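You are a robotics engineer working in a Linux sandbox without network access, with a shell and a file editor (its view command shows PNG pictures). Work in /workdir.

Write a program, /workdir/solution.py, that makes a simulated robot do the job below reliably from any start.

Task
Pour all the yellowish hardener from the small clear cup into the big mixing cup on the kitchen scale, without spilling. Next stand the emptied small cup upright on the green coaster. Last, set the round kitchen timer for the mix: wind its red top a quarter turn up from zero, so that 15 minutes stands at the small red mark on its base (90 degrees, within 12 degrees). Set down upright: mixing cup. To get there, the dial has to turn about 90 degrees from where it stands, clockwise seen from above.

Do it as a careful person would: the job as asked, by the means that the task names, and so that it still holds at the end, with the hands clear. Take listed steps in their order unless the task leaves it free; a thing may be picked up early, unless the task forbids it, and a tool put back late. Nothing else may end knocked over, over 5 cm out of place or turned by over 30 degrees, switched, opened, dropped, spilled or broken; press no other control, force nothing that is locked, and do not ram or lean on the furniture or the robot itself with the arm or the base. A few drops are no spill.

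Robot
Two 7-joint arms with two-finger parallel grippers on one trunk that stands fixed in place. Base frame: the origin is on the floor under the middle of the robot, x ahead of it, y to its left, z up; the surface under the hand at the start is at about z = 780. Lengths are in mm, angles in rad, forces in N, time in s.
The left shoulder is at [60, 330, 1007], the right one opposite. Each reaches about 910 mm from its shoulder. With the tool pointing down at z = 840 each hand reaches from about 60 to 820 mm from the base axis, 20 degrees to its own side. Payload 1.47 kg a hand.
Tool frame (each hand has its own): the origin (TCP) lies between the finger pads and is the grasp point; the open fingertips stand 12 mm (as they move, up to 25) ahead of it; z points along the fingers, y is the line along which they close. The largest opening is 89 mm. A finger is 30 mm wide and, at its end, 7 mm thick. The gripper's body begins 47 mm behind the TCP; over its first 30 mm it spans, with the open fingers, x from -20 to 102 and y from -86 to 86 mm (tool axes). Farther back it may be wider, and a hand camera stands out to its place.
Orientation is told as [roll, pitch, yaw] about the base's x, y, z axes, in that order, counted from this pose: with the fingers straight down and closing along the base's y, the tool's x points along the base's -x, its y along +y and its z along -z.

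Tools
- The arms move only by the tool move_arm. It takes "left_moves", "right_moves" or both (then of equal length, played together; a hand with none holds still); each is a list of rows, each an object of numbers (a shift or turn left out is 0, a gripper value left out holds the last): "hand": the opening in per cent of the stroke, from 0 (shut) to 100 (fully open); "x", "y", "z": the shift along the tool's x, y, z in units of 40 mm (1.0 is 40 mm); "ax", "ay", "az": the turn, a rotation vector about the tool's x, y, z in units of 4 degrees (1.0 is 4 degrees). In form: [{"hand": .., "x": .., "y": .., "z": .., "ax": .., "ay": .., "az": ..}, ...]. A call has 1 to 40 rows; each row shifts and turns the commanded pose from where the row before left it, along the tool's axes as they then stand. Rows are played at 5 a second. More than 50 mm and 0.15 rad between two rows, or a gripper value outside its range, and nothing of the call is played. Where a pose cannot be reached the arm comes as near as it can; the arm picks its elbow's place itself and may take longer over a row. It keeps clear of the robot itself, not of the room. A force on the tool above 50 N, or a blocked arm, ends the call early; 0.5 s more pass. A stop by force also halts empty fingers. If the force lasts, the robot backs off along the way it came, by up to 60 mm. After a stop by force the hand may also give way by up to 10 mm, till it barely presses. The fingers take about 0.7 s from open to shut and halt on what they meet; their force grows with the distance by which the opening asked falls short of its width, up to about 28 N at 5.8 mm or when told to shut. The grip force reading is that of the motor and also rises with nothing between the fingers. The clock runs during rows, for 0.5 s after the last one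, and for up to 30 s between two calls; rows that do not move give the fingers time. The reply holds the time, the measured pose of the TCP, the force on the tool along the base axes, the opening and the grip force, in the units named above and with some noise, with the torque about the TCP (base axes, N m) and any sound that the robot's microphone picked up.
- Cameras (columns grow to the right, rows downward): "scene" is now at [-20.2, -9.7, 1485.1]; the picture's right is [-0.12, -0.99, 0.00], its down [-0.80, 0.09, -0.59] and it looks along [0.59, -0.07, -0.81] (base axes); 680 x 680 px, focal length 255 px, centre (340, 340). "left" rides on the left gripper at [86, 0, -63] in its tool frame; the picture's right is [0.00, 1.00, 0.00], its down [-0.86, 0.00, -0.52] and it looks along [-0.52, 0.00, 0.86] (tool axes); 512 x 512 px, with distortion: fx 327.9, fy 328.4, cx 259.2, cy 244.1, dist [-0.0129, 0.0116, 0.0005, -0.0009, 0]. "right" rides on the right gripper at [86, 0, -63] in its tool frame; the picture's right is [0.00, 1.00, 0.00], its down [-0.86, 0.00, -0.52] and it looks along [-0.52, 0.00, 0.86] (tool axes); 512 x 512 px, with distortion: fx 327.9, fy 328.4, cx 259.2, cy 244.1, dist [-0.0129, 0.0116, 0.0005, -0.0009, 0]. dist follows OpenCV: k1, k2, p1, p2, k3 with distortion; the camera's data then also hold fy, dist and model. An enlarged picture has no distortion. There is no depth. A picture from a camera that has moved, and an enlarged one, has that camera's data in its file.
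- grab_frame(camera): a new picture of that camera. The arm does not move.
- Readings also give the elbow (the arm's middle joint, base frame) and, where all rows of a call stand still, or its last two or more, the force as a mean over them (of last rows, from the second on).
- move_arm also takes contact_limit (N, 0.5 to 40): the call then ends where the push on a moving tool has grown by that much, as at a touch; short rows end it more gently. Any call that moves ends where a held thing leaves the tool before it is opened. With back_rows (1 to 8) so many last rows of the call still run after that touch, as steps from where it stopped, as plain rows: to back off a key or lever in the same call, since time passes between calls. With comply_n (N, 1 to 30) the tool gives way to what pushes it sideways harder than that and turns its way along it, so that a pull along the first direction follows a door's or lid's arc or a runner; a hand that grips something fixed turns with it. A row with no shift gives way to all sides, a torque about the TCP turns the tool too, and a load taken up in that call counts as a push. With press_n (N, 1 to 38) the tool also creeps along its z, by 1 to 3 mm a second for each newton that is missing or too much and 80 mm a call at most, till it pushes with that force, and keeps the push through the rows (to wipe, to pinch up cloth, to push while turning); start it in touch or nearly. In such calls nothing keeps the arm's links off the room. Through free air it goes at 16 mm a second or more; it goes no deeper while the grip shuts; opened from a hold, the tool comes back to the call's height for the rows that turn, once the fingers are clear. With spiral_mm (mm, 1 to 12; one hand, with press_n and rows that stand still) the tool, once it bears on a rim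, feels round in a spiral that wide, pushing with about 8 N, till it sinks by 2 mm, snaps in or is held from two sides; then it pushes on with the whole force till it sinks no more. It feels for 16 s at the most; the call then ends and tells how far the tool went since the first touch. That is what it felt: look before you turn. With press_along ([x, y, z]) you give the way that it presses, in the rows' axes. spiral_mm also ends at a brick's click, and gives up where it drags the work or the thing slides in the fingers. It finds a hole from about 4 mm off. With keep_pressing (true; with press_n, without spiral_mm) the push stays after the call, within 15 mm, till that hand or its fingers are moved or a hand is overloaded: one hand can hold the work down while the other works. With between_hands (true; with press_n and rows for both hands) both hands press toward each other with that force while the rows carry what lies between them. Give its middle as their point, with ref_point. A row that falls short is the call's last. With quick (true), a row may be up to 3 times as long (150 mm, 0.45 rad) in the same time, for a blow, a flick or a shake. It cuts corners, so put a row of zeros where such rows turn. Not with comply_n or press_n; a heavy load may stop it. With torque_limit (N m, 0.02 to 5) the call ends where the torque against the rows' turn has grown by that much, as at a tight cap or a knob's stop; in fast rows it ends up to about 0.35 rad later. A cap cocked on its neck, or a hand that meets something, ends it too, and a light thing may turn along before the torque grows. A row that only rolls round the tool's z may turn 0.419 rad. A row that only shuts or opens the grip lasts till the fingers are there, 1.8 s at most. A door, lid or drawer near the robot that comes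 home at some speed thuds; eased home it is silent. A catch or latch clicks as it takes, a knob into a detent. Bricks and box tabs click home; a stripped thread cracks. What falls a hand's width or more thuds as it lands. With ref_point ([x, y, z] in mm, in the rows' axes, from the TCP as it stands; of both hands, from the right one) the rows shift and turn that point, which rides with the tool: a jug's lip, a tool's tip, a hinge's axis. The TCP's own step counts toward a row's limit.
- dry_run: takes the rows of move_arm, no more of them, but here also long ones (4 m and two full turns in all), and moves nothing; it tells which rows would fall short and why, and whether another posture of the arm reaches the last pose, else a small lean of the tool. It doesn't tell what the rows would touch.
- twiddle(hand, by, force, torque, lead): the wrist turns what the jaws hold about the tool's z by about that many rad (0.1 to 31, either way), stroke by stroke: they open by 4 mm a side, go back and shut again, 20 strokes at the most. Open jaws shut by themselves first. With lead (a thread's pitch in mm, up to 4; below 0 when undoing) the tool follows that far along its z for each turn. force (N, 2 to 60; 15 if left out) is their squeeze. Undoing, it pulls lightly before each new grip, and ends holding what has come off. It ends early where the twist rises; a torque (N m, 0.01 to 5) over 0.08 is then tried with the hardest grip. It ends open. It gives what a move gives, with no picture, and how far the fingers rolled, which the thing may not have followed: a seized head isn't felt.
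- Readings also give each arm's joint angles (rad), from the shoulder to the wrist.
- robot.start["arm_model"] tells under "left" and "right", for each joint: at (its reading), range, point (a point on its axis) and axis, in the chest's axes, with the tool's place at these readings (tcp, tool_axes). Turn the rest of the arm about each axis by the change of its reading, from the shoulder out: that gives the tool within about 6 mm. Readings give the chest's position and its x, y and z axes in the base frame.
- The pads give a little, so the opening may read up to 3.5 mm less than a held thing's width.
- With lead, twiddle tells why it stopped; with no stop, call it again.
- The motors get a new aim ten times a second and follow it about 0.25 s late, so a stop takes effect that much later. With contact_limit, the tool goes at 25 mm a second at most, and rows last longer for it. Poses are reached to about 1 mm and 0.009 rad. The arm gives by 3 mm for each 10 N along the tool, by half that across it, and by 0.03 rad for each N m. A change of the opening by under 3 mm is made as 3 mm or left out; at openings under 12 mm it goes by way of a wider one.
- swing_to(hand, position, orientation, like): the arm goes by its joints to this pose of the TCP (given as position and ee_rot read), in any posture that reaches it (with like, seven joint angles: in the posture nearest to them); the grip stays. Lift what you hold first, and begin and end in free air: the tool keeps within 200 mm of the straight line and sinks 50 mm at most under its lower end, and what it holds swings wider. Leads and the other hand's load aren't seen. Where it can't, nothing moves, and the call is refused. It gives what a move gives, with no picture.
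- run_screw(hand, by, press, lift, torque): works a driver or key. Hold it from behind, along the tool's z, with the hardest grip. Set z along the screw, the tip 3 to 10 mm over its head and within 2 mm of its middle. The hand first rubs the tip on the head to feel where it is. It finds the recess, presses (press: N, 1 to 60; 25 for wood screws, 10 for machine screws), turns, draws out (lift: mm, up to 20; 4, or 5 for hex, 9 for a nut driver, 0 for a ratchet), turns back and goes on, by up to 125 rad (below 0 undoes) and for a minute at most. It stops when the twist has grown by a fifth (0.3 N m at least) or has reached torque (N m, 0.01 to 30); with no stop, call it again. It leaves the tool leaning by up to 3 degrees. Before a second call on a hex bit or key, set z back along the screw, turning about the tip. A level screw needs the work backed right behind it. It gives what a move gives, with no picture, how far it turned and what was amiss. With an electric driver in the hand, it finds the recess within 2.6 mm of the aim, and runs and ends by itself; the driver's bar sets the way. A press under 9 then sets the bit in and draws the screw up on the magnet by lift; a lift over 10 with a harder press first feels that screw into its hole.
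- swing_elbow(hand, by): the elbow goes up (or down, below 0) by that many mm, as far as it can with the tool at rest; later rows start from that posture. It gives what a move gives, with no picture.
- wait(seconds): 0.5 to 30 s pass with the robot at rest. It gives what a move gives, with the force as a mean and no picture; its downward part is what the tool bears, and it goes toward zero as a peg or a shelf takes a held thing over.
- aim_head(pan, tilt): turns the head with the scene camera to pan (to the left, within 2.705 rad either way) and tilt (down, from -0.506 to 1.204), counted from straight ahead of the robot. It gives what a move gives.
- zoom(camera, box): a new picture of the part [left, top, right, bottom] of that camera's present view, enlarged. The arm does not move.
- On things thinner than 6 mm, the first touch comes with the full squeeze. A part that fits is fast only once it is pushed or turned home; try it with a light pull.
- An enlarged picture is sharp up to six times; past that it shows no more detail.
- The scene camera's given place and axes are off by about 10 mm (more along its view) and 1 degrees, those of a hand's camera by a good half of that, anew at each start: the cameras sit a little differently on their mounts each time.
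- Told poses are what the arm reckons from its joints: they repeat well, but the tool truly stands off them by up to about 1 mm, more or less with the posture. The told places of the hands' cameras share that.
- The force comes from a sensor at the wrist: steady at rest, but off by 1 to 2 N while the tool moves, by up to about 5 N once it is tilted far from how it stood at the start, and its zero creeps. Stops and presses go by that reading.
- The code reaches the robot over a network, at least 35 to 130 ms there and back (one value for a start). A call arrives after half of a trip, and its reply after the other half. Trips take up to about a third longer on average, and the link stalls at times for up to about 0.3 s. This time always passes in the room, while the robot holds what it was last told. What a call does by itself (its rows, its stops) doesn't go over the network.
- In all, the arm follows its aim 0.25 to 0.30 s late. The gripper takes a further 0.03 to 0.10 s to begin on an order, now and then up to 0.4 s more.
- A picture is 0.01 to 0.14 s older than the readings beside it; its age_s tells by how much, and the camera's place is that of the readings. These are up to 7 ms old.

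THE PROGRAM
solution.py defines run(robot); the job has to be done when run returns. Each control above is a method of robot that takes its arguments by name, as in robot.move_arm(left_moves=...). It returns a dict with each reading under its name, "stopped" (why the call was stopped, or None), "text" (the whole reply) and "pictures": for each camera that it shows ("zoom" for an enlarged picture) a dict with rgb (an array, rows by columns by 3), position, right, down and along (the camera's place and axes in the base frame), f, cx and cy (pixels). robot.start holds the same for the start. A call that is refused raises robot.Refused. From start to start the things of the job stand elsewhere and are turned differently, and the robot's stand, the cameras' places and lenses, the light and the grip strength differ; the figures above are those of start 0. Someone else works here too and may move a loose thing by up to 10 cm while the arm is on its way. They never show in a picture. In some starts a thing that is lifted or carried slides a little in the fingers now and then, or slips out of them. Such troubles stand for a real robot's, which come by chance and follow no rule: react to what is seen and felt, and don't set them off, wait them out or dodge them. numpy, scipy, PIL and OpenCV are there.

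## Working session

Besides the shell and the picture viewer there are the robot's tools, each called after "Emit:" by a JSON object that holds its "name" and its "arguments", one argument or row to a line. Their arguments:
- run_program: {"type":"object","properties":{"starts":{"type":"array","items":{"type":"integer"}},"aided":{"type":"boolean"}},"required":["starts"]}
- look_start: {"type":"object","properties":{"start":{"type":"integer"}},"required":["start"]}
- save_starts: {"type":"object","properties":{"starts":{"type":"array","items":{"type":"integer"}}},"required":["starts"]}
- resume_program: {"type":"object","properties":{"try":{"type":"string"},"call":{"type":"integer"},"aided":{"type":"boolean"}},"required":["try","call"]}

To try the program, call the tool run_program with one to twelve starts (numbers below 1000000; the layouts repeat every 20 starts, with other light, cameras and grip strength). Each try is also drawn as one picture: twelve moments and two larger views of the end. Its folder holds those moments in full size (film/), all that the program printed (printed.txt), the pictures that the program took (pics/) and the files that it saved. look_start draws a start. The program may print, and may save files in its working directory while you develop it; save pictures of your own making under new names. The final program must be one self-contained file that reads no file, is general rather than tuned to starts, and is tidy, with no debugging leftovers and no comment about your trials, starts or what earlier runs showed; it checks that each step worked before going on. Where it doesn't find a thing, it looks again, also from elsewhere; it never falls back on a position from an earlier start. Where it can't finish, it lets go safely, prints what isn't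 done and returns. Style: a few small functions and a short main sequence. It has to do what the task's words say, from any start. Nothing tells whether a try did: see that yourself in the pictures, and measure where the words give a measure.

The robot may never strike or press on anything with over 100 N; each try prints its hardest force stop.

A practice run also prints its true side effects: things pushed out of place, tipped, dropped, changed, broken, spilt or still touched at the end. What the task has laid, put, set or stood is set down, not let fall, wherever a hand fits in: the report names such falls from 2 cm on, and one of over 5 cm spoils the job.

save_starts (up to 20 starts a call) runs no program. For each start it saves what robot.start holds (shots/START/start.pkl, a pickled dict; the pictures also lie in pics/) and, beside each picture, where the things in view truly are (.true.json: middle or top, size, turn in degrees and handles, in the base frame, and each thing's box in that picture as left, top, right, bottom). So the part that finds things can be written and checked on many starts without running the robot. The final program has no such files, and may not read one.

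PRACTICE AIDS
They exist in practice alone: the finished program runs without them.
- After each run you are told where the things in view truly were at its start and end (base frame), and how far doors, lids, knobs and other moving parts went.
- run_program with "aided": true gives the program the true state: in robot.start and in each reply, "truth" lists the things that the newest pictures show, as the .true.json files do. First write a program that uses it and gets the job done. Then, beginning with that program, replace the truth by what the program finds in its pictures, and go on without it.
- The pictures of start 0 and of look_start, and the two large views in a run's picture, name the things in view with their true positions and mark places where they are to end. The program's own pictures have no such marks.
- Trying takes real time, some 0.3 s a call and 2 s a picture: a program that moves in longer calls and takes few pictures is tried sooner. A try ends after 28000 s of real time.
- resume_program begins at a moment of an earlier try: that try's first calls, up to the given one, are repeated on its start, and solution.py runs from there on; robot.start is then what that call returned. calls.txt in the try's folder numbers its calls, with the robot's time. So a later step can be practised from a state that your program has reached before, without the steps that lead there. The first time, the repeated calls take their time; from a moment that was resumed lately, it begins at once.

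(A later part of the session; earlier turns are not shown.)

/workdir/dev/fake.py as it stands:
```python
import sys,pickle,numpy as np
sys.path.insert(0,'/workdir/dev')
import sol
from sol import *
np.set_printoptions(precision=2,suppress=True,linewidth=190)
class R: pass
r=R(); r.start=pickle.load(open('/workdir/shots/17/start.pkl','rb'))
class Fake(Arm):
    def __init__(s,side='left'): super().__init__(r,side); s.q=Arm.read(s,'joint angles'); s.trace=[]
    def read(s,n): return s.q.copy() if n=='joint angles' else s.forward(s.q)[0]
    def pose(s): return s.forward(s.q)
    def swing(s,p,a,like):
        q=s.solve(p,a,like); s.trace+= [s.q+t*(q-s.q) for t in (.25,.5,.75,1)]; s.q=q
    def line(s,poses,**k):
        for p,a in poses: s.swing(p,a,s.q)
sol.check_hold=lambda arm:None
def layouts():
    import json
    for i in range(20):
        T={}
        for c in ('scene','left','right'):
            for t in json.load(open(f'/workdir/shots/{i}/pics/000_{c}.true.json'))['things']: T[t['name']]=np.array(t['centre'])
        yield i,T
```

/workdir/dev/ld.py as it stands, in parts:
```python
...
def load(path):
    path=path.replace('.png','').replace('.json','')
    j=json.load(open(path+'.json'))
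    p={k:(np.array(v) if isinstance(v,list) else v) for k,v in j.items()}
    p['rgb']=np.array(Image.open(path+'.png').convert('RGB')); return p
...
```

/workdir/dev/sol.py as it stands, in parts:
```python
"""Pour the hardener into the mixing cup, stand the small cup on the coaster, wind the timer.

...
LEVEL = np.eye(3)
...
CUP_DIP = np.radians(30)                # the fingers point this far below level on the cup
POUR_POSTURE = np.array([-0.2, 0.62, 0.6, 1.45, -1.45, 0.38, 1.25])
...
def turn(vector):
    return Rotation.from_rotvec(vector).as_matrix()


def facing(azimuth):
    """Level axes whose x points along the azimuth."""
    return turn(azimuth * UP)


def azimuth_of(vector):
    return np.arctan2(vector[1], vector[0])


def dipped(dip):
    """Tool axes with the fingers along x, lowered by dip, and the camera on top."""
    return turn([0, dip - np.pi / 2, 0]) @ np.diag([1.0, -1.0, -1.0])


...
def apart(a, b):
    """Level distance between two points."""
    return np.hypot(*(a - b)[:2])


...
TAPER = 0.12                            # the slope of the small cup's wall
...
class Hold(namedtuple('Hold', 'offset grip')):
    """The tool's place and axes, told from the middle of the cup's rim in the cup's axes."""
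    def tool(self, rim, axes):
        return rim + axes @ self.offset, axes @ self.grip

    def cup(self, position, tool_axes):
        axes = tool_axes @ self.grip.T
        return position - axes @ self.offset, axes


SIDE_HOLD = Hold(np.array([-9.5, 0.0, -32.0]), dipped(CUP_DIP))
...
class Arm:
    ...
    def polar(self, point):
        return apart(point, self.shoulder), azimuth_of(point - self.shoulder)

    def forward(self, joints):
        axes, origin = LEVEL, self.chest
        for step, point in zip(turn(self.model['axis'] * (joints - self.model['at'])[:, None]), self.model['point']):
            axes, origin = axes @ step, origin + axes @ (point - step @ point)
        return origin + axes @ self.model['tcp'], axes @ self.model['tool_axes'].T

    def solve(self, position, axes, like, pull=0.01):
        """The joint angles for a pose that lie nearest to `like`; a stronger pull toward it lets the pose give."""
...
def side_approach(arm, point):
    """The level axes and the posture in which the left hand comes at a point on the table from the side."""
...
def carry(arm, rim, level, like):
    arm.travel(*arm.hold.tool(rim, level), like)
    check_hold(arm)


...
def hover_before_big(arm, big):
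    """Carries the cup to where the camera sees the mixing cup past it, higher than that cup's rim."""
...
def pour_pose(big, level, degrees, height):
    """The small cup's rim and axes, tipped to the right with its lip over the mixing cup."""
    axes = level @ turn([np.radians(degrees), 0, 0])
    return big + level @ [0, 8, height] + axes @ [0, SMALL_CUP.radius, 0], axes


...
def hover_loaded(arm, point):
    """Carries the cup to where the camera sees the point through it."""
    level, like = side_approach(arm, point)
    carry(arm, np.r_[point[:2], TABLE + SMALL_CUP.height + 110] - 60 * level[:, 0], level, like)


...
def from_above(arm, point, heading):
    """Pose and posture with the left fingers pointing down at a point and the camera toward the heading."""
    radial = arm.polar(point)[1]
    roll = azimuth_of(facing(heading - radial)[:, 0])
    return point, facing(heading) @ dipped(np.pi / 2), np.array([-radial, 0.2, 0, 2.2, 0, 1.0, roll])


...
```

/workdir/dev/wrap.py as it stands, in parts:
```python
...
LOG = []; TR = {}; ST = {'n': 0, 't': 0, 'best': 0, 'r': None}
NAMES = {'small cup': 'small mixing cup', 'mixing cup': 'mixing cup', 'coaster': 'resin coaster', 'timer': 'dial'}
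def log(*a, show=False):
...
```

```bash
cd /workdir && grep -l "slipped" runs/*/printed.txt; for f in runs/017_start8; do grep -n -v "SEE\|HEAD" $f/log.txt | cut -c1-190 | sed -n 12,60p; done; python3 -c "
import pickle,numpy as np
s=pickle.load(open('shots/17/start.pkl','rb'))
np.set_printoptions(precision=2,suppress=True)
for k,v in s['arm_model']['left'].items(): print(k,np.array(v).tolist())
"
```

```text
runs/012_start1/printed.txt
runs/017_start8/printed.txt
21: 26  25.2 move_arm left [395.1, 100.2, 835.6] w 88.7 g 0.0 F [-0.3, 0.0, 0.3] q [-0.48, 0.65, 0.41, 2.39, -1.82, -0.84, 0.23] 
23: 28  26.7 move_arm left [395.2, 100.4, 835.7] w 76.0 g 0.1 F [-0.1, 0.0, 0.3] q [-0.48, 0.64, 0.41, 2.39, -1.82, -0.84, 0.23] 
24: 29  27.9 move_arm left [394.9, 100.8, 836.7] w 72.4 g 15.2 F [-0.4, 0.8, 2.9] q [-0.48, 0.64, 0.41, 2.39, -1.82, -0.84, 0.23] 
25: 30  29.1 move_arm left [395.3, 100.2, 855.3] w 72.4 g 14.5 F [-0.2, 0.0, -0.7] q [-0.47, 0.58, 0.41, 2.39, -1.83, -0.86, 0.3] 
30: 31  29.1 HOLD [-12.9, -1.1, -29.0] [0.0, 0.9, -0.0] true [-4.7, -0.1, 14.5] 0
31: 32  31.8 move_arm left [395.8, 100.4, 936.5] w 72.4 g 14.2 F [-0.5, -0.2, -0.6] q [-0.46, 0.32, 0.43, 2.36, -1.91, -1.0, 0.59] 
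33: 36  34.3 swing_to left [496.6, 152.6, 993.2] w 72.4 g 14.6 F [0.0, 0.1, -0.7] q [-0.52, 0.12, 0.38, 2.38, -1.61, -0.89, 0.76] 
34: 37  35.6 swing_to left [600.0, 202.6, 1049.9] w 72.4 g 15.1 F [0.0, 0.0, -1.4] q [-0.48, 0.01, 0.38, 2.27, -1.39, -0.52, 1.03] 
39: 38  35.6 HOLD [-14.1, -0.5, -29.1] [-0.1, 1.0, 0.0] true [-4.5, -0.1, 14.2] 0
41: 40  38.3 swing_to left [677.5, 196.4, 1061.4] w 72.4 g 14.9 F [0.1, 0.0, -1.1] q [-0.33, 0.14, 0.37, 2.13, -0.97, -0.27, 0.77] 
42: 41  39.7 swing_to left [756.1, 191.5, 1073.8] w 72.0 g 13.5 F [0.3, 0.3, -1.0] q [-0.31, 0.36, 0.47, 1.74, -1.38, 0.06, 1.22] 
43: 42  41.1 swing_to left [834.8, 185.1, 1084.8] w 72.0 g 13.3 F [0.1, 0.1, -1.5] q [-0.27, 0.65, 0.64, 1.36, -1.4, 0.42, 1.17] 
44: 43  41.1 SLID [3.0, 0.0, 1.0] tilt 1 [847.0, 185.0, 1075.0]
49: 43  41.1 HOLD [-16.3, -0.0, -31.2] [-0.2, 2.0, 0.0] true [-2.6, 0.3, 15.4] 1
51: 45  46.0 move_arm left [834.6, 196.5, 1062.6] w 72.0 g 14.0 F [0.1, 0.2, -1.5] q [-0.03, 0.64, 0.44, 1.36, -1.7, 0.73, 0.96] 
56: 46  46.0 HOLD [-16.8, 0.5, -31.3] [-0.2, 2.0, 0.0] true [-2.2, 0.9, 15.4] 40
57: 47  54.6 move_arm left [833.8, 174.9, 1063.5] w 72.0 g 13.0 F [0.1, 0.0, -0.8] q [0.22, 0.73, 0.27, 1.35, -2.05, 1.09, 0.54] 
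62: 48  54.6 HOLD [-15.0, 1.3, -33.3] [-0.2, 2.0, 0.0] true [-2.0, 0.5, 15.1] 90
63: 49  58.8 move_arm left [836.2, 150.7, 1080.2] w 72.0 g 12.9 F [0.2, 0.0, -0.8] q [0.34, 0.78, 0.13, 1.34, -2.24, 1.19, 0.25] 
68: 50  58.8 HOLD [-15.2, 1.0, -33.0] [0.4, 1.2, -0.0] true [-2.1, -0.0, 15.8] 120
73: 52  68.3 HOLD [-15.1, 1.0, -33.0] [0.5, 1.3, -0.0] true [-2.0, 0.2, 15.8] 120
74: 52  68.3 LIQUID 0.000
75: 53  76.9 move_arm left [835.8, 187.0, 1081.0] w 71.3 g 11.4 F [0.1, 0.0, -0.7] q [-0.27, 0.65, 0.63, 1.36, -1.41, 0.41, 1.19] 
76: 54  78.3 swing_to left [770.1, 192.3, 1072.1] w 71.3 g 11.6 F [0.1, 0.1, -0.4] q [-0.32, 0.41, 0.5, 1.68, -1.46, 0.12, 1.32] 
77: 55  79.6 swing_to left [704.5, 198.0, 1063.8] w 71.3 g 11.4 F [0.3, 0.1, -0.6] q [-0.54, 0.26, 0.63, 1.86, -1.76, -0.07, 1.55] 
78: 56  79.6 REFUSED swing_to it found no way there; nothing moved
79: 57  81.2 move_arm left [640.0, 202.9, 1054.0] w 71.3 g 11.5 F [-0.5, -0.1, -0.3] q [-1.22, 0.31, 1.35, 1.98, -2.39, -0.1, 2.01] 
80: 58  81.2 REFUSED swing_to it found no way there; nothing moved
81: 59  82.8 move_arm left [574.5, 208.8, 1046.6] w 71.3 g 11.2 F [0.0, 0.3, -0.4] q [-1.68, 0.45, 1.78, 2.17, -2.49, -0.13, 1.95] 
82: 60  82.8 SLID [3.0, -0.0, -0.0] tilt 2 [587.0, 202.0, 1040.0]
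87: 60  82.8 HOLD [-17.5, -0.3, -34.9] [-0.9, 3.6, 0.0] true [1.0, 0.1, 15.7] 2
89: 64  86.7 swing_to left [523.8, 172.2, 1025.4] w 71.3 g 11.3 F [0.1, -0.1, -0.5] q [-1.61, 0.7, 1.72, 2.31, -2.39, -0.15, 1.5] 
90: 65  87.8 swing_to left [472.9, 135.9, 1005.1] w 71.3 g 11.5 F [0.0, 0.3, 0.2] q [-1.52, 0.75, 1.62, 2.36, -2.34, -0.29, 1.27] 
91: 66  89.9 swing_to left [423.2, 98.2, 984.9] w 71.3 g 11.6 F [-0.1, -0.5, -0.3] q [-0.94, 0.2, 0.91, 2.47, -1.7, -0.92, 0.61] 
92: 67  91.5 swing_to left [373.5, 59.0, 965.1] w 66.1 g 0.0 F [-0.2, -0.1, 0.3] q [-0.54, 0.27, 0.62, 2.42, -1.8, -0.99, 0.56] 
93: 67  91.5 TEXT ['heard: thud']
94: 67  91.5 STOP stopped (left hand): the held thing left the tool; the commanded pose is now the measured one
95: 68  92.7 move_arm left [373.5, 59.1, 965.1] w 88.7 g 0.1 F [-0.3, -0.1, 0.3] q [-0.54, 0.27, 0.62, 2.42, -1.8, -0.99, 0.56] 
96: 69  95.5 move_arm left [371.6, 128.9, 1040.6] w 88.7 g 0.1 F [0.0, 0.0, 0.3] q [-0.63, 0.06, 0.51, 2.33, -1.97, -1.28, 0.78] 
98: 73  98.8 swing_to left [284.0, -13.1, 1041.1] w 88.7 g 0.1 F [-0.3, -0.3, 0.0] q [0.16, 0.08, 0.52, 1.84, -2.61, -1.11, 1.69] 
101: 78 101.8 swing_to left [284.5, -2.7, 1040.9] w 88.7 g 0.0 F [-0.1, -0.5, -0.1] q [0.14, 0.05, 0.5, 1.87, -2.59, -1.12, 1.65] 
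104: 83 105.4 swing_to left [300.7, -60.6, 1041.6] w 88.7 g 0.0 F [-0.4, -0.4, 0.1] q [0.53, 0.19, 0.23, 1.67, -2.64, -1.07, 1.87] 
106: 85 107.6 swing_to left [301.5, 138.8, 1041.2] w 88.7 g 0.0 F [-0.1, -0.2, 0.0] q [-0.38, -0.16, 0.52, 2.12, -2.5, -1.31, 1.21] 
108: 87 109.6 swing_to left [282.0, 340.2, 1041.4] w 88.7 g 0.0 F [0.0, 0.2, 0.2] q [-1.08, -0.32, 0.37, 2.3, -2.57, -1.47, 0.86] 
110: 89 113.2 swing_to left [479.1, -61.0, 1040.9] w 88.7 g 0.1 F [-0.3, 0.0, 0.1] q [0.92, 0.56, -0.59, 1.19, -2.38, -1.17, 2.1] 
112: 91 115.4 swing_to left [476.6, 138.6, 1040.9] w 88.7 g 0.1 F [-0.2, 0.2, 0.2] q [-0.02, 0.19, 0.19, 1.67, -2.64, -1.07, 1.87] 
114: 93 117.6 swing_to left [465.6, 332.7, 1041.2] w 88.7 g 0.0 F [-0.1, 0.0, -0.1] q [-0.71, 0.07, 0.38, 1.84, -2.6, -1.12, 1.66] 
116: 94 117.6 END
at [0.7833, -0.23684, 0.00017, 1.45473, 0.00087, 1.92353, -2.35846]
range [[-3.05433, 3.05433], [-2.02458, 2.05949], [-3.05433, 3.05433], [-0.05236, 3.15905], [-3.05433, 3.05433], [-1.65806, 3.10669], [-3.05433, 3.05433]]
point [[60.0, 330.0, 0.0], [60.0, 330.0, 0.0], [11.3, 378.5, 284.8], [47.4, 342.5, 297.1], [256.1, 134.6, 488.3], [256.1, 134.6, 488.3], [309.9, 80.8, 391.3]]
axis [[0.0, 0.0, -1.0], [0.7057, 0.7085, 0.0], [0.1663, -0.1656, -0.9721], [0.7059, 0.7084, 0.0001], [-0.6647, 0.6623, -0.3457], [0.706, 0.7082, -0.0007], [0.0003, 0.0007, 1.0]]
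slides [False, False, False, False, False, False, False]
tcp [309.8, 80.7, 241.5]
tool_axes [[-1.0, 0.0008, 0.0003], [0.0008, 1.0, -0.0007], [-0.0003, -0.0007, -1.0]]
```

```bash
cd /workdir && for d in runs/01[0-8]_start*; do [ -f $d/log.txt ] && { echo "$d: $(grep -h 'SLID\|LIQUID\|left the tool' $d/log.txt | sed 's/LIQUID.*/L/; s/STOP.*/OUT/; s/ tilt.*//; s/^ *[0-9]* *//' | tr '\n' ';')"; }; done; grep -h "HOLD" runs/017_start1[2-6]/log.txt | cut -c1-120 | head -60
```

```text
runs/011_start1: 
runs/011_start12: 
runs/011_start2: 36.9 SLID [-7.0, -0.6, 16.9] [-3.5, -1.0, 17.6];44.9 SLID [-3.5, -1.0, 17.6] [-4.6, 2.0, 15.7];54.1 SLID [-4.6, 2.0, 15.7] [-4.7, -0.7, 17.1];85.3 SLID [-5.2, -0.6, 17.5] [-4.1, 2.1, 16.0];94.3 SLID [-4.1, 2.1, 16.0] [-4.8, -0.4, 17.8];105.1 SLID [-5.3, -0.8, 17.4] [-4.2, 1.6, 16.0];115.2 SLID [-3.3, 2.4, 15.3] [-5.1, -0.2, 17.4];
runs/012_start1: 33.5 SLID [-6.4, 0.0, 15.0] [-2.6, -0.1, 14.0];68.5 L;80.7 SLID [-3.8, -1.2, 14.0] [26.6, 0.8, 7.0];82.3 SLID [26.6, 0.8, 7.0] [30.6, 0.1, 27.5];83.5 OUT;
runs/012_start2: 71.7 L;
runs/014_start0: 64.2 L;
runs/014_start10: 63.8 L;
runs/014_start11: 66.9 L;
runs/014_start3: 63.6 L;
runs/014_start5: 56.4 SLID [-4.7, 0.1, 15.8] [-1.5, 1.2, 13.9];69.2 L;
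runs/014_start6: 48.5 SLID [-5.2, 0.0, 15.8] [-2.1, 0.9, 15.2];69.8 L;82.5 SLID [-2.2, 0.6, 14.7] [3.0, 0.3, 12.7];
runs/014_start7: 58.4 SLID [-3.4, 0.7, 15.9] [2.6, 0.2, 13.7];67.4 L;83.7 SLID [2.1, 0.8, 13.6] [8.7, 0.7, 10.2];86.5 SLID [9.0, -0.6, 10.7] [13.9, -0.0, 9.2];
runs/014_start9: 62.8 L;
runs/017_start1: 71.9 L;
runs/017_start12: 74.1 L;
runs/017_start13: 58.1 SLID [-2.0, -1.0, 2.0];62.5 SLID [2.0, 0.0, -2.0];72.1 L;86.0 SLID [3.0, 1.0, -1.0];
runs/017_start14: 36.3 SLID [4.0, 0.0, -1.0];73.7 L;88.0 SLID [1.0, -3.0, -1.0];
runs/017_start15: 62.8 SLID [3.0, 1.0, -2.0];72.4 L;
runs/017_start16: 72.5 L;
runs/017_start17: 68.5 L;78.0 L;87.5 L;97.0 L;106.4 L;137.3 SLID [5.0, 0.0, -3.0];164.3 L;189.3 SLID [5.0, 1.0, -3.0];193.5 SLID [5.0, -1.0, -2.0];
runs/017_start18: 70.2 L;88.4 SLID [4.0, -1.0, -2.0];
runs/017_start19: 70.3 L;
runs/017_start3: 68.9 L;
runs/017_start4: 45.6 SLID [4.0, -1.0, 0.0];72.2 L;
runs/017_start8: 41.1 SLID [3.0, 0.0, 1.0];68.3 L;82.8 SLID [3.0, -0.0, -0.0];91.5 OUT;
 31  32.5 HOLD [-13.3, 1.3, -29.6] [0.4, 1.3, 0.0] true [-4.7, 0.1, 14.3] 0
 38  39.5 HOLD [-11.6, 1.7, -29.4] [0.4, 1.3, 0.0] true [-4.2, 0.4, 14.5] 1
 44  46.7 HOLD [-11.2, 0.7, -29.2] [0.1, 1.1, 0.0] true [-5.0, -0.3, 14.5] 1
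 47  51.6 HOLD [-11.7, 1.2, -29.9] [0.1, 1.1, 0.0] true [-4.2, 0.0, 14.8] 40
 49  60.1 HOLD [-10.3, 1.4, -32.3] [1.0, 1.3, -0.0] true [-4.8, -0.1, 15.3] 90
 51  64.5 HOLD [-10.3, 1.0, -32.5] [1.3, 1.2, -0.0] true [-4.4, 0.3, 14.4] 119
 53  74.1 HOLD [-10.3, 1.0, -32.4] [1.2, 1.2, -0.0] true [-4.3, 0.1, 14.4] 119
 59  88.6 HOLD [-12.0, 1.4, -29.6] [0.2, 1.9, 0.0] true [-4.6, -0.1, 14.6] 1
 66  94.4 HOLD [-14.0, 0.5, -29.6] [-0.2, 2.0, 0.0] true [-4.7, 0.0, 14.6] 2
 69  97.7 HOLD [-13.7, 0.5, -29.4] [-0.3, 1.5, 0.0] true [-5.2, -0.6, 14.3] 2
 31  29.1 HOLD [-11.7, 0.5, -29.1] [-0.7, 0.0, -0.0] true [-5.7, -1.0, 16.1] 0
 39  37.1 HOLD [-12.6, -0.6, -28.1] [-1.4, 0.0, -0.0] true [-3.8, -1.0, 16.8] 0
 45  44.0 HOLD [-11.8, -0.7, -28.6] [-0.9, 0.1, -0.0] true [-3.4, -0.5, 15.6] 1
 48  48.9 HOLD [-12.8, -0.6, -27.9] [-0.9, 0.1, -0.0] true [-3.9, -1.4, 16.7] 40
 50  58.1 HOLD [-11.3, 0.9, -29.2] [-0.5, 0.0, -0.0] true [-5.5, -2.0, 18.5] 90
 52  62.5 HOLD [-11.6, 1.7, -33.1] [-0.5, 0.8, -0.0] true [-3.2, -1.6, 16.8] 120
 54  72.1 HOLD [-11.5, 1.4, -33.3] [-0.4, 0.9, -0.0] true [-3.0, -1.8, 16.6] 120
 60  86.0 HOLD [-12.6, -0.7, -33.4] [-1.0, 3.1, -0.0] true [-0.2, -0.7, 15.7] 1
 66  91.7 HOLD [-13.3, 1.0, -32.9] [-1.4, 2.6, 0.0] true [-1.4, -0.7, 15.3] 1
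 69  95.7 HOLD [-13.4, 1.0, -33.4] [-1.3, 2.7, 0.0] true [-1.7, -1.6, 15.4] 2
 31  28.9 HOLD [-12.4, -1.4, -29.5] [-0.7, -0.0, -0.0] true [-5.0, -1.2, 12.4] 0
 39  36.3 HOLD [-12.6, 0.1, -33.5] [-0.7, 2.9, -0.0] true [-1.9, -0.5, 12.1] 4
 45  46.6 HOLD [-12.4, -0.2, -33.6] [-0.4, 2.9, -0.0] true [-2.9, -1.5, 12.8] 1
 48  51.5 HOLD [-12.4, -0.2, -34.4] [-0.4, 2.9, -0.0] true [-3.7, -0.2, 13.3] 40
 50  59.9 HOLD [-16.4, -1.6, -31.5] [-0.4, 2.9, -0.0] true [-3.7, 0.9, 12.9] 90
 52  64.1 HOLD [-11.3, -0.6, -36.1] [-0.1, 2.3, -0.0] true [-2.5, 1.9, 12.1] 120
 54  73.7 HOLD [-11.1, -0.5, -36.2] [-0.1, 2.4, -0.0] true [-2.4, 2.2, 12.0] 120
 63  88.0 HOLD [-12.8, 0.0, -33.8] [-0.6, 4.6, -0.0] true [-1.5, -0.5, 11.2] 1
 74  99.5 HOLD [-14.2, -0.5, -34.6] [-1.1, 4.8, -0.0] true [-1.1, -1.3, 12.2] 2
 77 102.6 HOLD [-13.9, -0.6, -34.1] [-1.1, 4.6, -0.0] true [-2.5, -1.2, 11.6] 2
 31  28.7 HOLD [-12.2, -1.2, -28.6] [0.0, -0.0, 0.0] true [-5.7, -0.1, 13.8] 0
 39  36.4 HOLD [-12.4, 0.7, -29.3] [-1.1, 1.2, 0.0] true [-6.0, 0.1, 13.9] 0
 45  44.9 HOLD [-12.4, 0.7, -29.1] [-1.0, 0.5, 0.0] true [-5.8, -0.3, 14.2] 2
 48  49.8 HOLD [-12.7, 0.6, -30.4] [-1.0, 0.5, 0.0] true [-4.3, -0.5, 14.2] 41
 50  58.3 HOLD [-11.0, 0.9, -32.0] [-0.1, 0.6, 0.0] true [-5.5, -0.1, 14.6] 91
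 52  62.8 HOLD [-11.3, 0.8, -35.0] [-0.0, 1.3, -0.0] true [-2.3, 0.5, 12.7] 119
 54  72.4 HOLD [-11.3, 0.6, -35.2] [-0.0, 1.4, -0.0] true [-2.2, 0.4, 12.5] 119
 61  85.9 HOLD [-13.3, 0.3, -32.5] [-1.1, 2.3, 0.0] true [-2.6, -0.7, 13.2] 0
 71  97.2 HOLD [-12.9, -0.8, -33.2] [-1.5, 1.9, 0.0] true [-2.1, 0.1, 12.1] 2
 74 100.7 HOLD [-13.0, -1.0, -33.1] [-1.5, 1.8, 0.0] true [-1.7, 0.5, 13.1] 1
 31  29.0 HOLD [-12.2, 1.6, -29.1] [0.2, 1.5, -0.0] true [-5.3, 0.2, 13.2] 0
 39  36.5 HOLD [-11.3, 1.8, -29.5] [-0.3, 2.0, 0.0] true [-5.4, -0.5, 14.0] 1
 45  45.1 HOLD [-11.1, 1.0, -28.7] [-0.3, 1.6, 0.0] true [-5.5, -1.6, 14.5] 2
 48  50.0 HOLD [-11.3, 1.0, -29.3] [-0.3, 1.6, 0.0] true [-6.1, -0.8, 15.6] 40
 50  58.5 HOLD [-10.4, 1.1, -31.9] [0.9, 1.8, -0.0] true [-5.5, 0.2, 14.3] 90
 52  62.9 HOLD [-9.8, 0.8, -32.4] [1.1, 1.1, -0.0] true [-5.2, 0.6, 14.1] 119
 54  72.5 HOLD [-9.7, 0.9, -32.0] [1.2, 1.1, -0.0] true [-5.5, 0.6, 14.4] 119
 61  86.1 HOLD [-11.3, 1.1, -29.5] [0.1, 1.8, -0.0] true [-4.6, -1.2, 13.7] 2
 71  97.0 HOLD [-12.6, 1.5, -29.3] [-0.4, 1.2, 0.0] true [-5.0, -0.6, 13.9] 2
 74 100.1 HOLD [-12.9, 1.8, -29.0] [-0.3, 1.2, 0.0] true [-5.6, -0.3, 14.6] 1
```

```bash
cd /workdir/dev && cat > t18.py <<'E'
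from fake import *
def pts(a,q):
    axes, origin = LEVEL, a.chest; out=[]
    for step, point in zip(turn(a.model['axis'] * (q - a.model['at'])[:, None]), a.model['point']):
        out.append(origin+axes@point)
        axes, origin = axes @ step, origin + axes @ (point - step @ point)
    return out
for i,T in layouts():
    a=Fake(); co=T['resin coaster']; o=[]
    for d in (7,18,30):
        h=Hold(np.array([-5.,0,-32]),dipped(np.radians(d)))
        level,like=side_approach(a,co)
        try:
            q=a.solve(*h.tool(np.r_[co[:2],878.5],level),like); P=pts(a,q)
            o.append('%s e%.0f w%.0f'%(np.round(q,1).tolist(),P[3][2]-780,P[5][2]-780))
        except OutOfReach: o.append('FAIL')
    print(i,co[:2].round(),' | '.join(o))
E
python3 t18.py
```

```text
0 [267. -35.] [-0.1, 1.0, 0.5, 2.3, -1.8, -1.1, -0.0] e344 w21 | [-0.1, 0.8, 0.5, 2.4, -1.8, -0.9, 0.1] e393 w71 | [-0.0, 0.6, 0.4, 2.4, -1.8, -0.8, 0.3] e438 w126
1 [425. -77.] [-0.1, 1.0, 0.5, 2.2, -1.2, -1.1, -0.1] e338 w22 | [-0.0, 0.8, 0.4, 2.2, -1.2, -0.9, 0.0] e385 w70 | [-0.0, 0.7, 0.4, 2.2, -1.3, -0.7, 0.2] e423 w126
2 [331. 113.] [-0.6, 1.0, 0.4, 2.3, -2.0, -1.1, 0.0] e352 w21 | [-0.6, 0.8, 0.4, 2.4, -2.0, -1.0, 0.1] e401 w71 | [-0.5, 0.6, 0.4, 2.5, -2.0, -0.9, 0.3] e446 w126
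3 [302. 238.] [-1.0, 0.9, 0.3, 2.4, -2.3, -1.2, 0.1] e360 w21 | [-1.0, 0.7, 0.3, 2.5, -2.3, -1.1, 0.1] e408 w71 | [-0.9, 0.5, 0.3, 2.5, -2.3, -1.0, 0.2] e453 w126
4 [314. -20.] [-0.2, 1.0, 0.5, 2.3, -1.7, -1.1, -0.0] e344 w21 | [-0.2, 0.8, 0.5, 2.3, -1.7, -0.9, 0.1] e393 w71 | [-0.1, 0.6, 0.4, 2.4, -1.8, -0.8, 0.3] e437 w126
5 [234. 184.] [-0.6, 0.9, 0.3, 2.4, -2.4, -1.2, 0.1] e363 w21 | [-0.6, 0.7, 0.3, 2.5, -2.4, -1.1, 0.1] e411 w71 | [-0.6, 0.5, 0.3, 2.5, -2.4, -1.0, 0.2] e456 w125
6 [312.  54.] [-0.4, 1.0, 0.4, 2.3, -2.0, -1.1, 0.0] e349 w21 | [-0.4, 0.8, 0.4, 2.4, -1.9, -1.0, 0.1] e398 w71 | [-0.3, 0.6, 0.4, 2.4, -1.9, -0.9, 0.3] e443 w126
7 [255. -90.] [0.0, 1.0, 0.5, 2.3, -1.6, -1.1, -0.1] e342 w21 | [0.1, 0.8, 0.5, 2.3, -1.6, -0.9, 0.1] e391 w70 | [0.1, 0.6, 0.4, 2.3, -1.6, -0.8, 0.3] e434 w126
8 [288. -52.] [-0.1, 1.0, 0.5, 2.3, -1.7, -1.1, -0.0] e343 w21 | [-0.1, 0.8, 0.5, 2.3, -1.7, -0.9, 0.1] e392 w71 | [-0.0, 0.6, 0.4, 2.4, -1.7, -0.8, 0.3] e436 w126
9 [311. -31.] [-0.2, 1.0, 0.5, 2.3, -1.7, -1.1, -0.0] e343 w21 | [-0.2, 0.8, 0.5, 2.3, -1.7, -0.9, 0.1] e392 w71 | [-0.1, 0.6, 0.4, 2.4, -1.7, -0.8, 0.3] e436 w126
10 [291.  84.] [-0.5, 1.0, 0.4, 2.3, -2.1, -1.1, 0.0] e353 w21 | [-0.4, 0.8, 0.4, 2.4, -2.1, -1.0, 0.1] e402 w71 | [-0.4, 0.6, 0.4, 2.5, -2.1, -0.9, 0.3] e447 w126
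11 [331.   9.] [-0.3, 1.0, 0.5, 2.3, -1.8, -1.1, -0.0] e344 w21 | [-0.3, 0.8, 0.5, 2.4, -1.8, -0.9, 0.1] e393 w71 | [-0.2, 0.6, 0.4, 2.4, -1.8, -0.8, 0.3] e438 w126
12 [348.  23.] [-0.4, 1.0, 0.5, 2.3, -1.8, -1.1, -0.0] e344 w21 | [-0.3, 0.8, 0.5, 2.4, -1.8, -0.9, 0.1] e393 w71 | [-0.3, 0.6, 0.4, 2.4, -1.8, -0.8, 0.3] e438 w126
13 [355. -55.] [-0.1, 1.0, 0.5, 2.2, -1.5, -1.1, -0.1] e342 w21 | [-0.1, 0.8, 0.4, 2.3, -1.5, -0.9, 0.0] e390 w70 | [-0.1, 0.6, 0.4, 2.3, -1.6, -0.8, 0.3] e431 w126
14 [439. -33.] [-0.2, 1.0, 0.5, 2.2, -1.3, -1.1, -0.1] e340 w21 | [-0.2, 0.8, 0.4, 2.3, -1.3, -0.9, 0.0] e387 w70 | [-0.1, 0.7, 0.4, 2.3, -1.4, -0.7, 0.2] e426 w126
15 [397.  25.] [-0.4, 1.0, 0.5, 2.3, -1.6, -1.1, -0.1] e343 w21 | [-0.4, 0.8, 0.5, 2.3, -1.6, -0.9, 0.1] e391 w71 | [-0.3, 0.6, 0.4, 2.3, -1.7, -0.8, 0.3] e435 w126
16 [367.  13.] [-0.3, 1.0, 0.5, 2.3, -1.7, -1.1, -0.0] e343 w21 | [-0.3, 0.8, 0.5, 2.3, -1.7, -0.9, 0.1] e392 w71 | [-0.3, 0.6, 0.4, 2.4, -1.7, -0.8, 0.3] e436 w126
17 [261. -56.] [-0.1, 1.0, 0.5, 2.3, -1.7, -1.1, -0.0] e344 w21 | [-0.0, 0.8, 0.5, 2.3, -1.7, -0.9, 0.1] e393 w71 | [0.0, 0.6, 0.4, 2.4, -1.7, -0.8, 0.3] e437 w126
18 [283. 144.] [-0.6, 0.9, 0.3, 2.4, -2.2, -1.1, 0.1] e358 w21 | [-0.6, 0.8, 0.3, 2.4, -2.2, -1.1, 0.1] e406 w71 | [-0.5, 0.5, 0.4, 2.5, -2.2, -1.0, 0.2] e451 w126
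19 [ 378. -126.] [0.1, 1.0, 0.4, 2.1, -1.2, -1.1, -0.1] e338 w22 | [0.1, 0.9, 0.4, 2.2, -1.2, -0.9, 0.0] e384 w70 | [0.1, 0.7, 0.4, 2.2, -1.3, -0.7, 0.2] e422 w126
```

```bash
cd /workdir/dev && cat > t19.py <<'E'
from fake import *
a=Fake()
LEAN=CUP_DIP+np.pi/2-TAPER
def fa(arm,point,heading,dip):
    radial = arm.polar(point)[1]
    roll = azimuth_of(facing(heading - radial)[:, 0])
    return point, facing(heading) @ dipped(dip), np.array([-radial, 0.2, 0, 2.2, 0, 1.0, roll])
for y in (450,300,150,0,-150,-300):
    o=[]
    for x in (230,350,500,650,750,850):
        s=''
        for h in range(0,360,45):
            p=np.array([x,y,828.]); hd=a.polar(p)[1]+np.radians(h+1)
            try:
                q=a.solve(*fa(a,p,hd,LEAN)); q2=a.solve(*fa(a,p+[0,0,172],hd,np.pi/2)); s+='+' if np.abs(q-q2).max()<1.2 else '~'
            except OutOfReach: s+='.'
        o.append(s)
    print('%4d'%y,' '.join(o))
for h in range(0,360,45):
    p=np.array([450,100,828.]); hd=a.polar(p)[1]+np.radians(h+1); print(h,a.solve(*fa(a,p,hd,LEAN)))
E
python3 t19.py
```

```text
 450 +++...++ ++++++++ ++++~+++ ++++++++ ........ ........
 300 +++...++ ++++++++ ++++++++ ++++++++ ........ ........
 150 ++++.+++ ++++++++ ++++~+++ ++++++++ ........ ........
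   0 ++++++++ ++++++++ ++++++++ ..++~++. ........ ........
-150 ++++++++ ++++++++ ..+++++. ........ ........ ........
-300 ..+++++. ........ ........ ........ ........ ........
0 [0.53 0.43 0.   1.85 0.01 1.26 0.01]
45 [0.38 0.36 0.04 1.97 0.26 1.14 0.54]
90 [0.35 0.21 0.03 2.24 0.54 0.83 1.04]
135 [0.45 0.07 0.04 2.48 0.78 0.41 1.63]
180 [ 0.35  0.04  0.17  2.64 -0.12  0.06 -3.02]
225 [ 0.62  0.08 -0.03  2.47 -0.77  0.43 -1.6 ]
270 [ 0.72  0.21 -0.03  2.22 -0.53  0.85 -1.01]
315 [ 0.68  0.37 -0.04  1.97 -0.25  1.15 -0.51]
```

```bash
cd /workdir/dev && cat > t20.py <<'E'
from fake import *
LEAN=CUP_DIP+np.pi/2-TAPER
PULL=float(sys.argv[1])
def travel(self, goal, goal_axes, like):
    joints, (position, axes) = self.read('joint angles'), self.pose()
    way, spin = self.solve(goal, goal_axes, like) - joints, Rotation.from_matrix(axes.T @ goal_axes).as_rotvec()
    for share in np.linspace(0, 1, int(np.abs(way).max() / 0.3) + 2)[1:]:
        pose = position + share * (goal - position), axes @ turn(share * spin)
        step = self.solve(*pose, joints + share * way, PULL)
        self.swing(*self.forward(step), step)
Fake.travel=travel
def rep(a,big=None):
    c=[a.hold.cup(*a.forward(q)) for q in a.trace]; n=len(a.trace)//4; P=np.array([a.forward(q)[0] for q in a.trace]); Q=np.array(a.trace[3::4]); a.trace=[]
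    s='n%d t%.0f z%.0f d%.2f'%(n,max(np.degrees(np.arccos(min(1,x[1][2,2]))) for x in c),P[:,2].min(),np.abs(np.diff(Q,axis=0)).max() if n>1 else 0)
    if big is not None: s+=' c%.0f'%min([x[0][2]-90-964 for x in c if apart(x[0],big)<125]+[99])
    return s
for i,T in layouts():
    if i%2: continue
    a=Fake(); a.hold=SIDE_HOLD; big=np.r_[T['mixing cup'][:2],964]; o=[]; co=T['resin coaster']; sc=np.r_[T['small mixing cup'][:2],970]
    level,like=side_approach(a,sc); a.q=a.solve(*a.hold.tool(sc,level),like)
    hover_before_big(a,big); o.append(rep(a))
    carry(a,*pour_pose(big,facing(a.polar(big)[1]+0.26),0,150),POUR_POSTURE); o.append(rep(a,big))
    hover_before_big(a,big); o.append(rep(a,big))
    hover_loaded(a,co); o.append(rep(a))
    for p in ([300,-150],[450,250],[650,140]):
        p=np.r_[p,1000.]
        try:
            a.q=a.solve(*from_above(a,p,a.polar(p)[1])); hover_loaded(a,co); o.append(rep(a))
        except OutOfReach as e: o.append('FAIL'); a.trace=[]
    print(i,' | '.join(o))
E
python3 t20.py 0.2; python3 t20.py 0.6
```

```text
0 n3 t1 z946 d0.31 | n4 t1 z1049 d0.27 c48 | n4 t1 z1047 d0.26 c48 | n2 t2 z947 d0.30 | FAIL | n8 t59 z941 d2.29 | n9 t59 z944 d2.53
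2 n4 t1 z943 d0.32 | n4 t1 z1049 d0.27 c48 | n4 t1 z1047 d0.26 c48 | n3 t1 z947 d0.27 | n9 t59 z941 d2.16 | n9 t59 z946 d2.21 | n9 t59 z946 d2.56
4 n2 t1 z952 d0.23 | n4 t0 z1049 d0.34 c46 | n4 t0 z1047 d0.27 c46 | n2 t1 z947 d0.28 | n8 t58 z941 d2.15 | FAIL | n9 t59 z943 d2.46
6 n4 t1 z944 d0.29 | n4 t1 z1049 d0.26 c48 | n4 t1 z1047 d0.25 c48 | n3 t1 z947 d0.24 | n9 t59 z940 d2.21 | n8 t59 z943 d2.31 | n9 t59 z945 d2.55
8 n2 t1 z949 d0.32 | n4 t0 z1049 d0.32 c46 | n4 t0 z1047 d0.26 c46 | n2 t1 z947 d0.31 | n8 t58 z941 d2.17 | FAIL | n9 t59 z943 d2.47
10 n2 t1 z950 d0.27 | n4 t1 z1049 d0.28 c46 | n4 t1 z1047 d0.26 c46 | n3 t1 z947 d0.28 | n9 t59 z942 d2.24 | n9 t59 z947 d2.24 | n9 t59 z947 d2.61
12 n2 t1 z953 d0.23 | n4 t0 z1049 d0.32 c46 | n4 t0 z1047 d0.26 c46 | n3 t1 z947 d0.21 | FAIL | FAIL | n9 t59 z943 d2.44
14 n3 t1 z945 d0.33 | n4 t1 z1049 d0.27 c48 | n4 t1 z1047 d0.26 c48 | n2 t1 z947 d0.30 | FAIL | FAIL | FAIL
16 n3 t1 z946 d0.29 | n4 t1 z1049 d0.26 c48 | n4 t1 z1047 d0.25 c48 | n2 t1 z947 d0.30 | n8 t58 z940 d2.06 | FAIL | FAIL
18 n3 t1 z946 d0.27 | n4 t1 z1049 d0.26 c48 | n4 t1 z1047 d0.25 c48 | n4 t1 z947 d0.24 | n9 t59 z944 d2.20 | n9 t59 z947 d2.26 | n9 t59 z947 d2.65
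0 n3 t2 z944 d0.27 | n4 t1 z1049 d0.26 c45 | n4 t1 z1047 d0.26 c45 | n2 t2 z947 d0.28 | n8 t58 z888 d0.61 | n8 t59 z867 d0.78 | FAIL
2 n4 t3 z941 d0.29 | n4 t1 z1049 d0.26 c45 | n4 t1 z1047 d0.26 c45 | n3 t2 z947 d0.26 | n9 t59 z880 d0.62 | FAIL | FAIL
4 n2 t1 z951 d0.20 | n4 t1 z1049 d0.30 c45 | n4 t1 z1047 d0.27 c45 | n2 t2 z947 d0.28 | n8 t58 z892 d0.59 | n8 t59 z872 d0.73 | FAIL
6 n4 t3 z942 d0.25 | n4 t1 z1049 d0.25 c45 | n4 t1 z1047 d0.25 c45 | n3 t2 z947 d0.24 | n9 t59 z883 d0.58 | FAIL | FAIL
8 n2 t2 z948 d0.29 | n4 t1 z1049 d0.29 c45 | n4 t1 z1047 d0.26 c45 | n2 t2 z947 d0.29 | n8 t58 z894 d0.58 | n8 t59 z872 d0.74 | FAIL
10 n2 t2 z949 d0.25 | n4 t1 z1049 d0.26 c45 | n4 t1 z1047 d0.26 c45 | n3 t2 z947 d0.28 | n9 t59 z879 d0.64 | FAIL | FAIL
12 n2 t1 z952 d0.23 | n4 t1 z1049 d0.29 c45 | n4 t1 z1047 d0.26 c45 | n3 t2 z947 d0.21 | n8 t58 z890 d0.60 | n8 t59 z873 d0.72 | n9 t59 z882 d0.60
14 n3 t3 z944 d0.29 | n4 t1 z1049 d0.26 c45 | n4 t1 z1047 d0.26 c45 | n2 t1 z947 d0.29 | n8 t58 z908 d0.45 | n7 t58 z896 d0.56 | n8 t59 z902 d0.50
16 n3 t3 z945 d0.25 | n4 t1 z1049 d0.25 c45 | n4 t1 z1047 d0.25 c45 | n2 t2 z947 d0.29 | n8 t58 z894 d0.57 | n8 t59 z877 d0.69 | n9 t59 z885 d0.59
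18 n3 t3 z945 d0.24 | n4 t1 z1049 d0.25 c45 | n4 t1 z1047 d0.25 c45 | n4 t2 z947 d0.23 | n9 t59 z871 d0.71 | FAIL | FAIL
```

```bash
cd /workdir/dev && cat > t21.py <<'E'
from fake import *
a=Fake(); a.hold=SIDE_HOLD
for xy in ([400,200],[450,200],[500,150],[400,50]):
  for z0,z1 in ((1100,1100),(1150,1100),(1100,1050),(1200,1150)):
    for roll in (0,-1,1):
        p=np.r_[xy,z0]*1.
        q0=a.solve(*from_above(a,p,a.polar(p)[1]+roll))
        level,like=side_approach(a,p); p1=np.r_[xy,z1]*1.
        q1=a.solve(*SIDE_HOLD.tool(p1,level),like)
        P=np.array([a.forward(q0+t*(q1-q0))[0] for t in np.linspace(0,1,21)])
        L=P[0]+np.linspace(0,1,21)[:,None]*(P[-1]-P[0])
        print(xy,z0,z1,roll,q0,q1,'zmin %.0f dev %.0f'%(P[:,2].min(),np.linalg.norm(P-L,axis=1).max()))
E
python3 t21.py | awk 'NR<=12 || (NR>24 && NR<=36)'
```

```text
[400, 200] 1100 1100 0 [ 0.37 -0.38 -0.    2.04  0.    1.49  0.  ] [-0.77 -0.01  0.43  2.24 -2.06 -1.35  0.93] zmin 1068 dev 276
[400, 200] 1100 1100 -1 [ 0.37 -0.38 -0.    2.04  0.    1.49 -1.  ] [-0.77 -0.01  0.43  2.24 -2.06 -1.35  0.93] zmin 1068 dev 276
[400, 200] 1100 1100 1 [ 0.37 -0.38 -0.    2.04  0.    1.49  1.  ] [-0.77 -0.01  0.43  2.24 -2.06 -1.35  0.93] zmin 1068 dev 276
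[400, 200] 1150 1100 0 [ 0.37 -0.35 -0.    1.86  0.    1.63 -0.  ] [-0.77 -0.01  0.43  2.24 -2.06 -1.35  0.93] zmin 1068 dev 293
[400, 200] 1150 1100 -1 [ 0.37 -0.35 -0.    1.86  0.    1.63 -1.  ] [-0.77 -0.01  0.43  2.24 -2.06 -1.35  0.93] zmin 1068 dev 293
[400, 200] 1150 1100 1 [ 0.37 -0.35 -0.    1.86  0.    1.63  1.  ] [-0.77 -0.01  0.43  2.24 -2.06 -1.35  0.93] zmin 1068 dev 293
[400, 200] 1100 1050 0 [ 0.37 -0.38 -0.    2.04  0.    1.49  0.  ] [-0.78  0.08  0.43  2.33 -2.05 -1.25  0.79] zmin 1017 dev 269
[400, 200] 1100 1050 -1 [ 0.37 -0.38 -0.    2.04  0.    1.49 -1.  ] [-0.78  0.08  0.43  2.33 -2.05 -1.25  0.79] zmin 1017 dev 269
[400, 200] 1100 1050 1 [ 0.37 -0.38 -0.    2.04  0.    1.49  1.  ] [-0.78  0.08  0.43  2.33 -2.05 -1.25  0.79] zmin 1017 dev 269
[400, 200] 1200 1150 0 [ 0.37 -0.29 -0.    1.66  0.    1.77 -0.  ] [-0.76 -0.07  0.42  2.12 -2.07 -1.44  1.08] zmin 1118 dev 318
[400, 200] 1200 1150 -1 [ 0.37 -0.29 -0.    1.66  0.    1.77 -1.  ] [-0.76 -0.07  0.42  2.12 -2.07 -1.44  1.08] zmin 1118 dev 318
[400, 200] 1200 1150 1 [ 0.37 -0.29 -0.    1.66  0.    1.77  1.  ] [-0.76 -0.07  0.42  2.12 -2.07 -1.44  1.08] zmin 1118 dev 318
[500, 150] 1100 1100 0 [ 0.39 -0.   -0.    1.66  0.    1.48 -0.  ] [-0.57  0.13  0.43  2.05 -1.95 -1.05  1.14] zmin 1068 dev 251
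[500, 150] 1100 1100 -1 [ 0.39 -0.   -0.    1.66  0.    1.48 -1.  ] [-0.57  0.13  0.43  2.05 -1.95 -1.05  1.14] zmin 1068 dev 251
[500, 150] 1100 1100 1 [ 0.39 -0.   -0.    1.66  0.    1.48  1.  ] [-0.57  0.13  0.43  2.05 -1.95 -1.05  1.14] zmin 1068 dev 251
[500, 150] 1150 1100 0 [ 0.39  0.03 -0.    1.48  0.    1.63 -0.  ] [-0.57  0.13  0.43  2.05 -1.95 -1.05  1.14] zmin 1068 dev 270
[500, 150] 1150 1100 -1 [ 0.39  0.03 -0.    1.47  0.    1.63 -1.  ] [-0.57  0.13  0.43  2.05 -1.95 -1.05  1.14] zmin 1068 dev 270
[500, 150] 1150 1100 1 [ 0.39  0.03 -0.    1.47  0.    1.63  1.  ] [-0.57  0.13  0.43  2.05 -1.95 -1.05  1.14] zmin 1068 dev 270
[500, 150] 1100 1050 0 [ 0.39 -0.   -0.    1.66  0.    1.48 -0.  ] [-0.57  0.2   0.43  2.16 -1.88 -0.99  0.96] zmin 1018 dev 241
[500, 150] 1100 1050 -1 [ 0.39 -0.   -0.    1.66  0.    1.48 -1.  ] [-0.57  0.2   0.43  2.16 -1.88 -0.99  0.96] zmin 1018 dev 241
[500, 150] 1100 1050 1 [ 0.39 -0.   -0.    1.66  0.    1.48  1.  ] [-0.57  0.2   0.43  2.16 -1.88 -0.99  0.96] zmin 1018 dev 241
[500, 150] 1200 1150 0 [ 0.39  0.11 -0.    1.23  0.    1.8  -0.  ] [-0.56  0.09  0.43  1.92 -2.01 -1.12  1.32] zmin 1118 dev 302
[500, 150] 1200 1150 -1 [ 0.39  0.11 -0.    1.23  0.    1.8  -1.  ] [-0.56  0.09  0.43  1.92 -2.01 -1.12  1.32] zmin 1118 dev 302
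[500, 150] 1200 1150 1 [ 0.39  0.11 -0.    1.23  0.    1.8   1.  ] [-0.56  0.09  0.43  1.92 -2.01 -1.12  1.32] zmin 1118 dev 302
```

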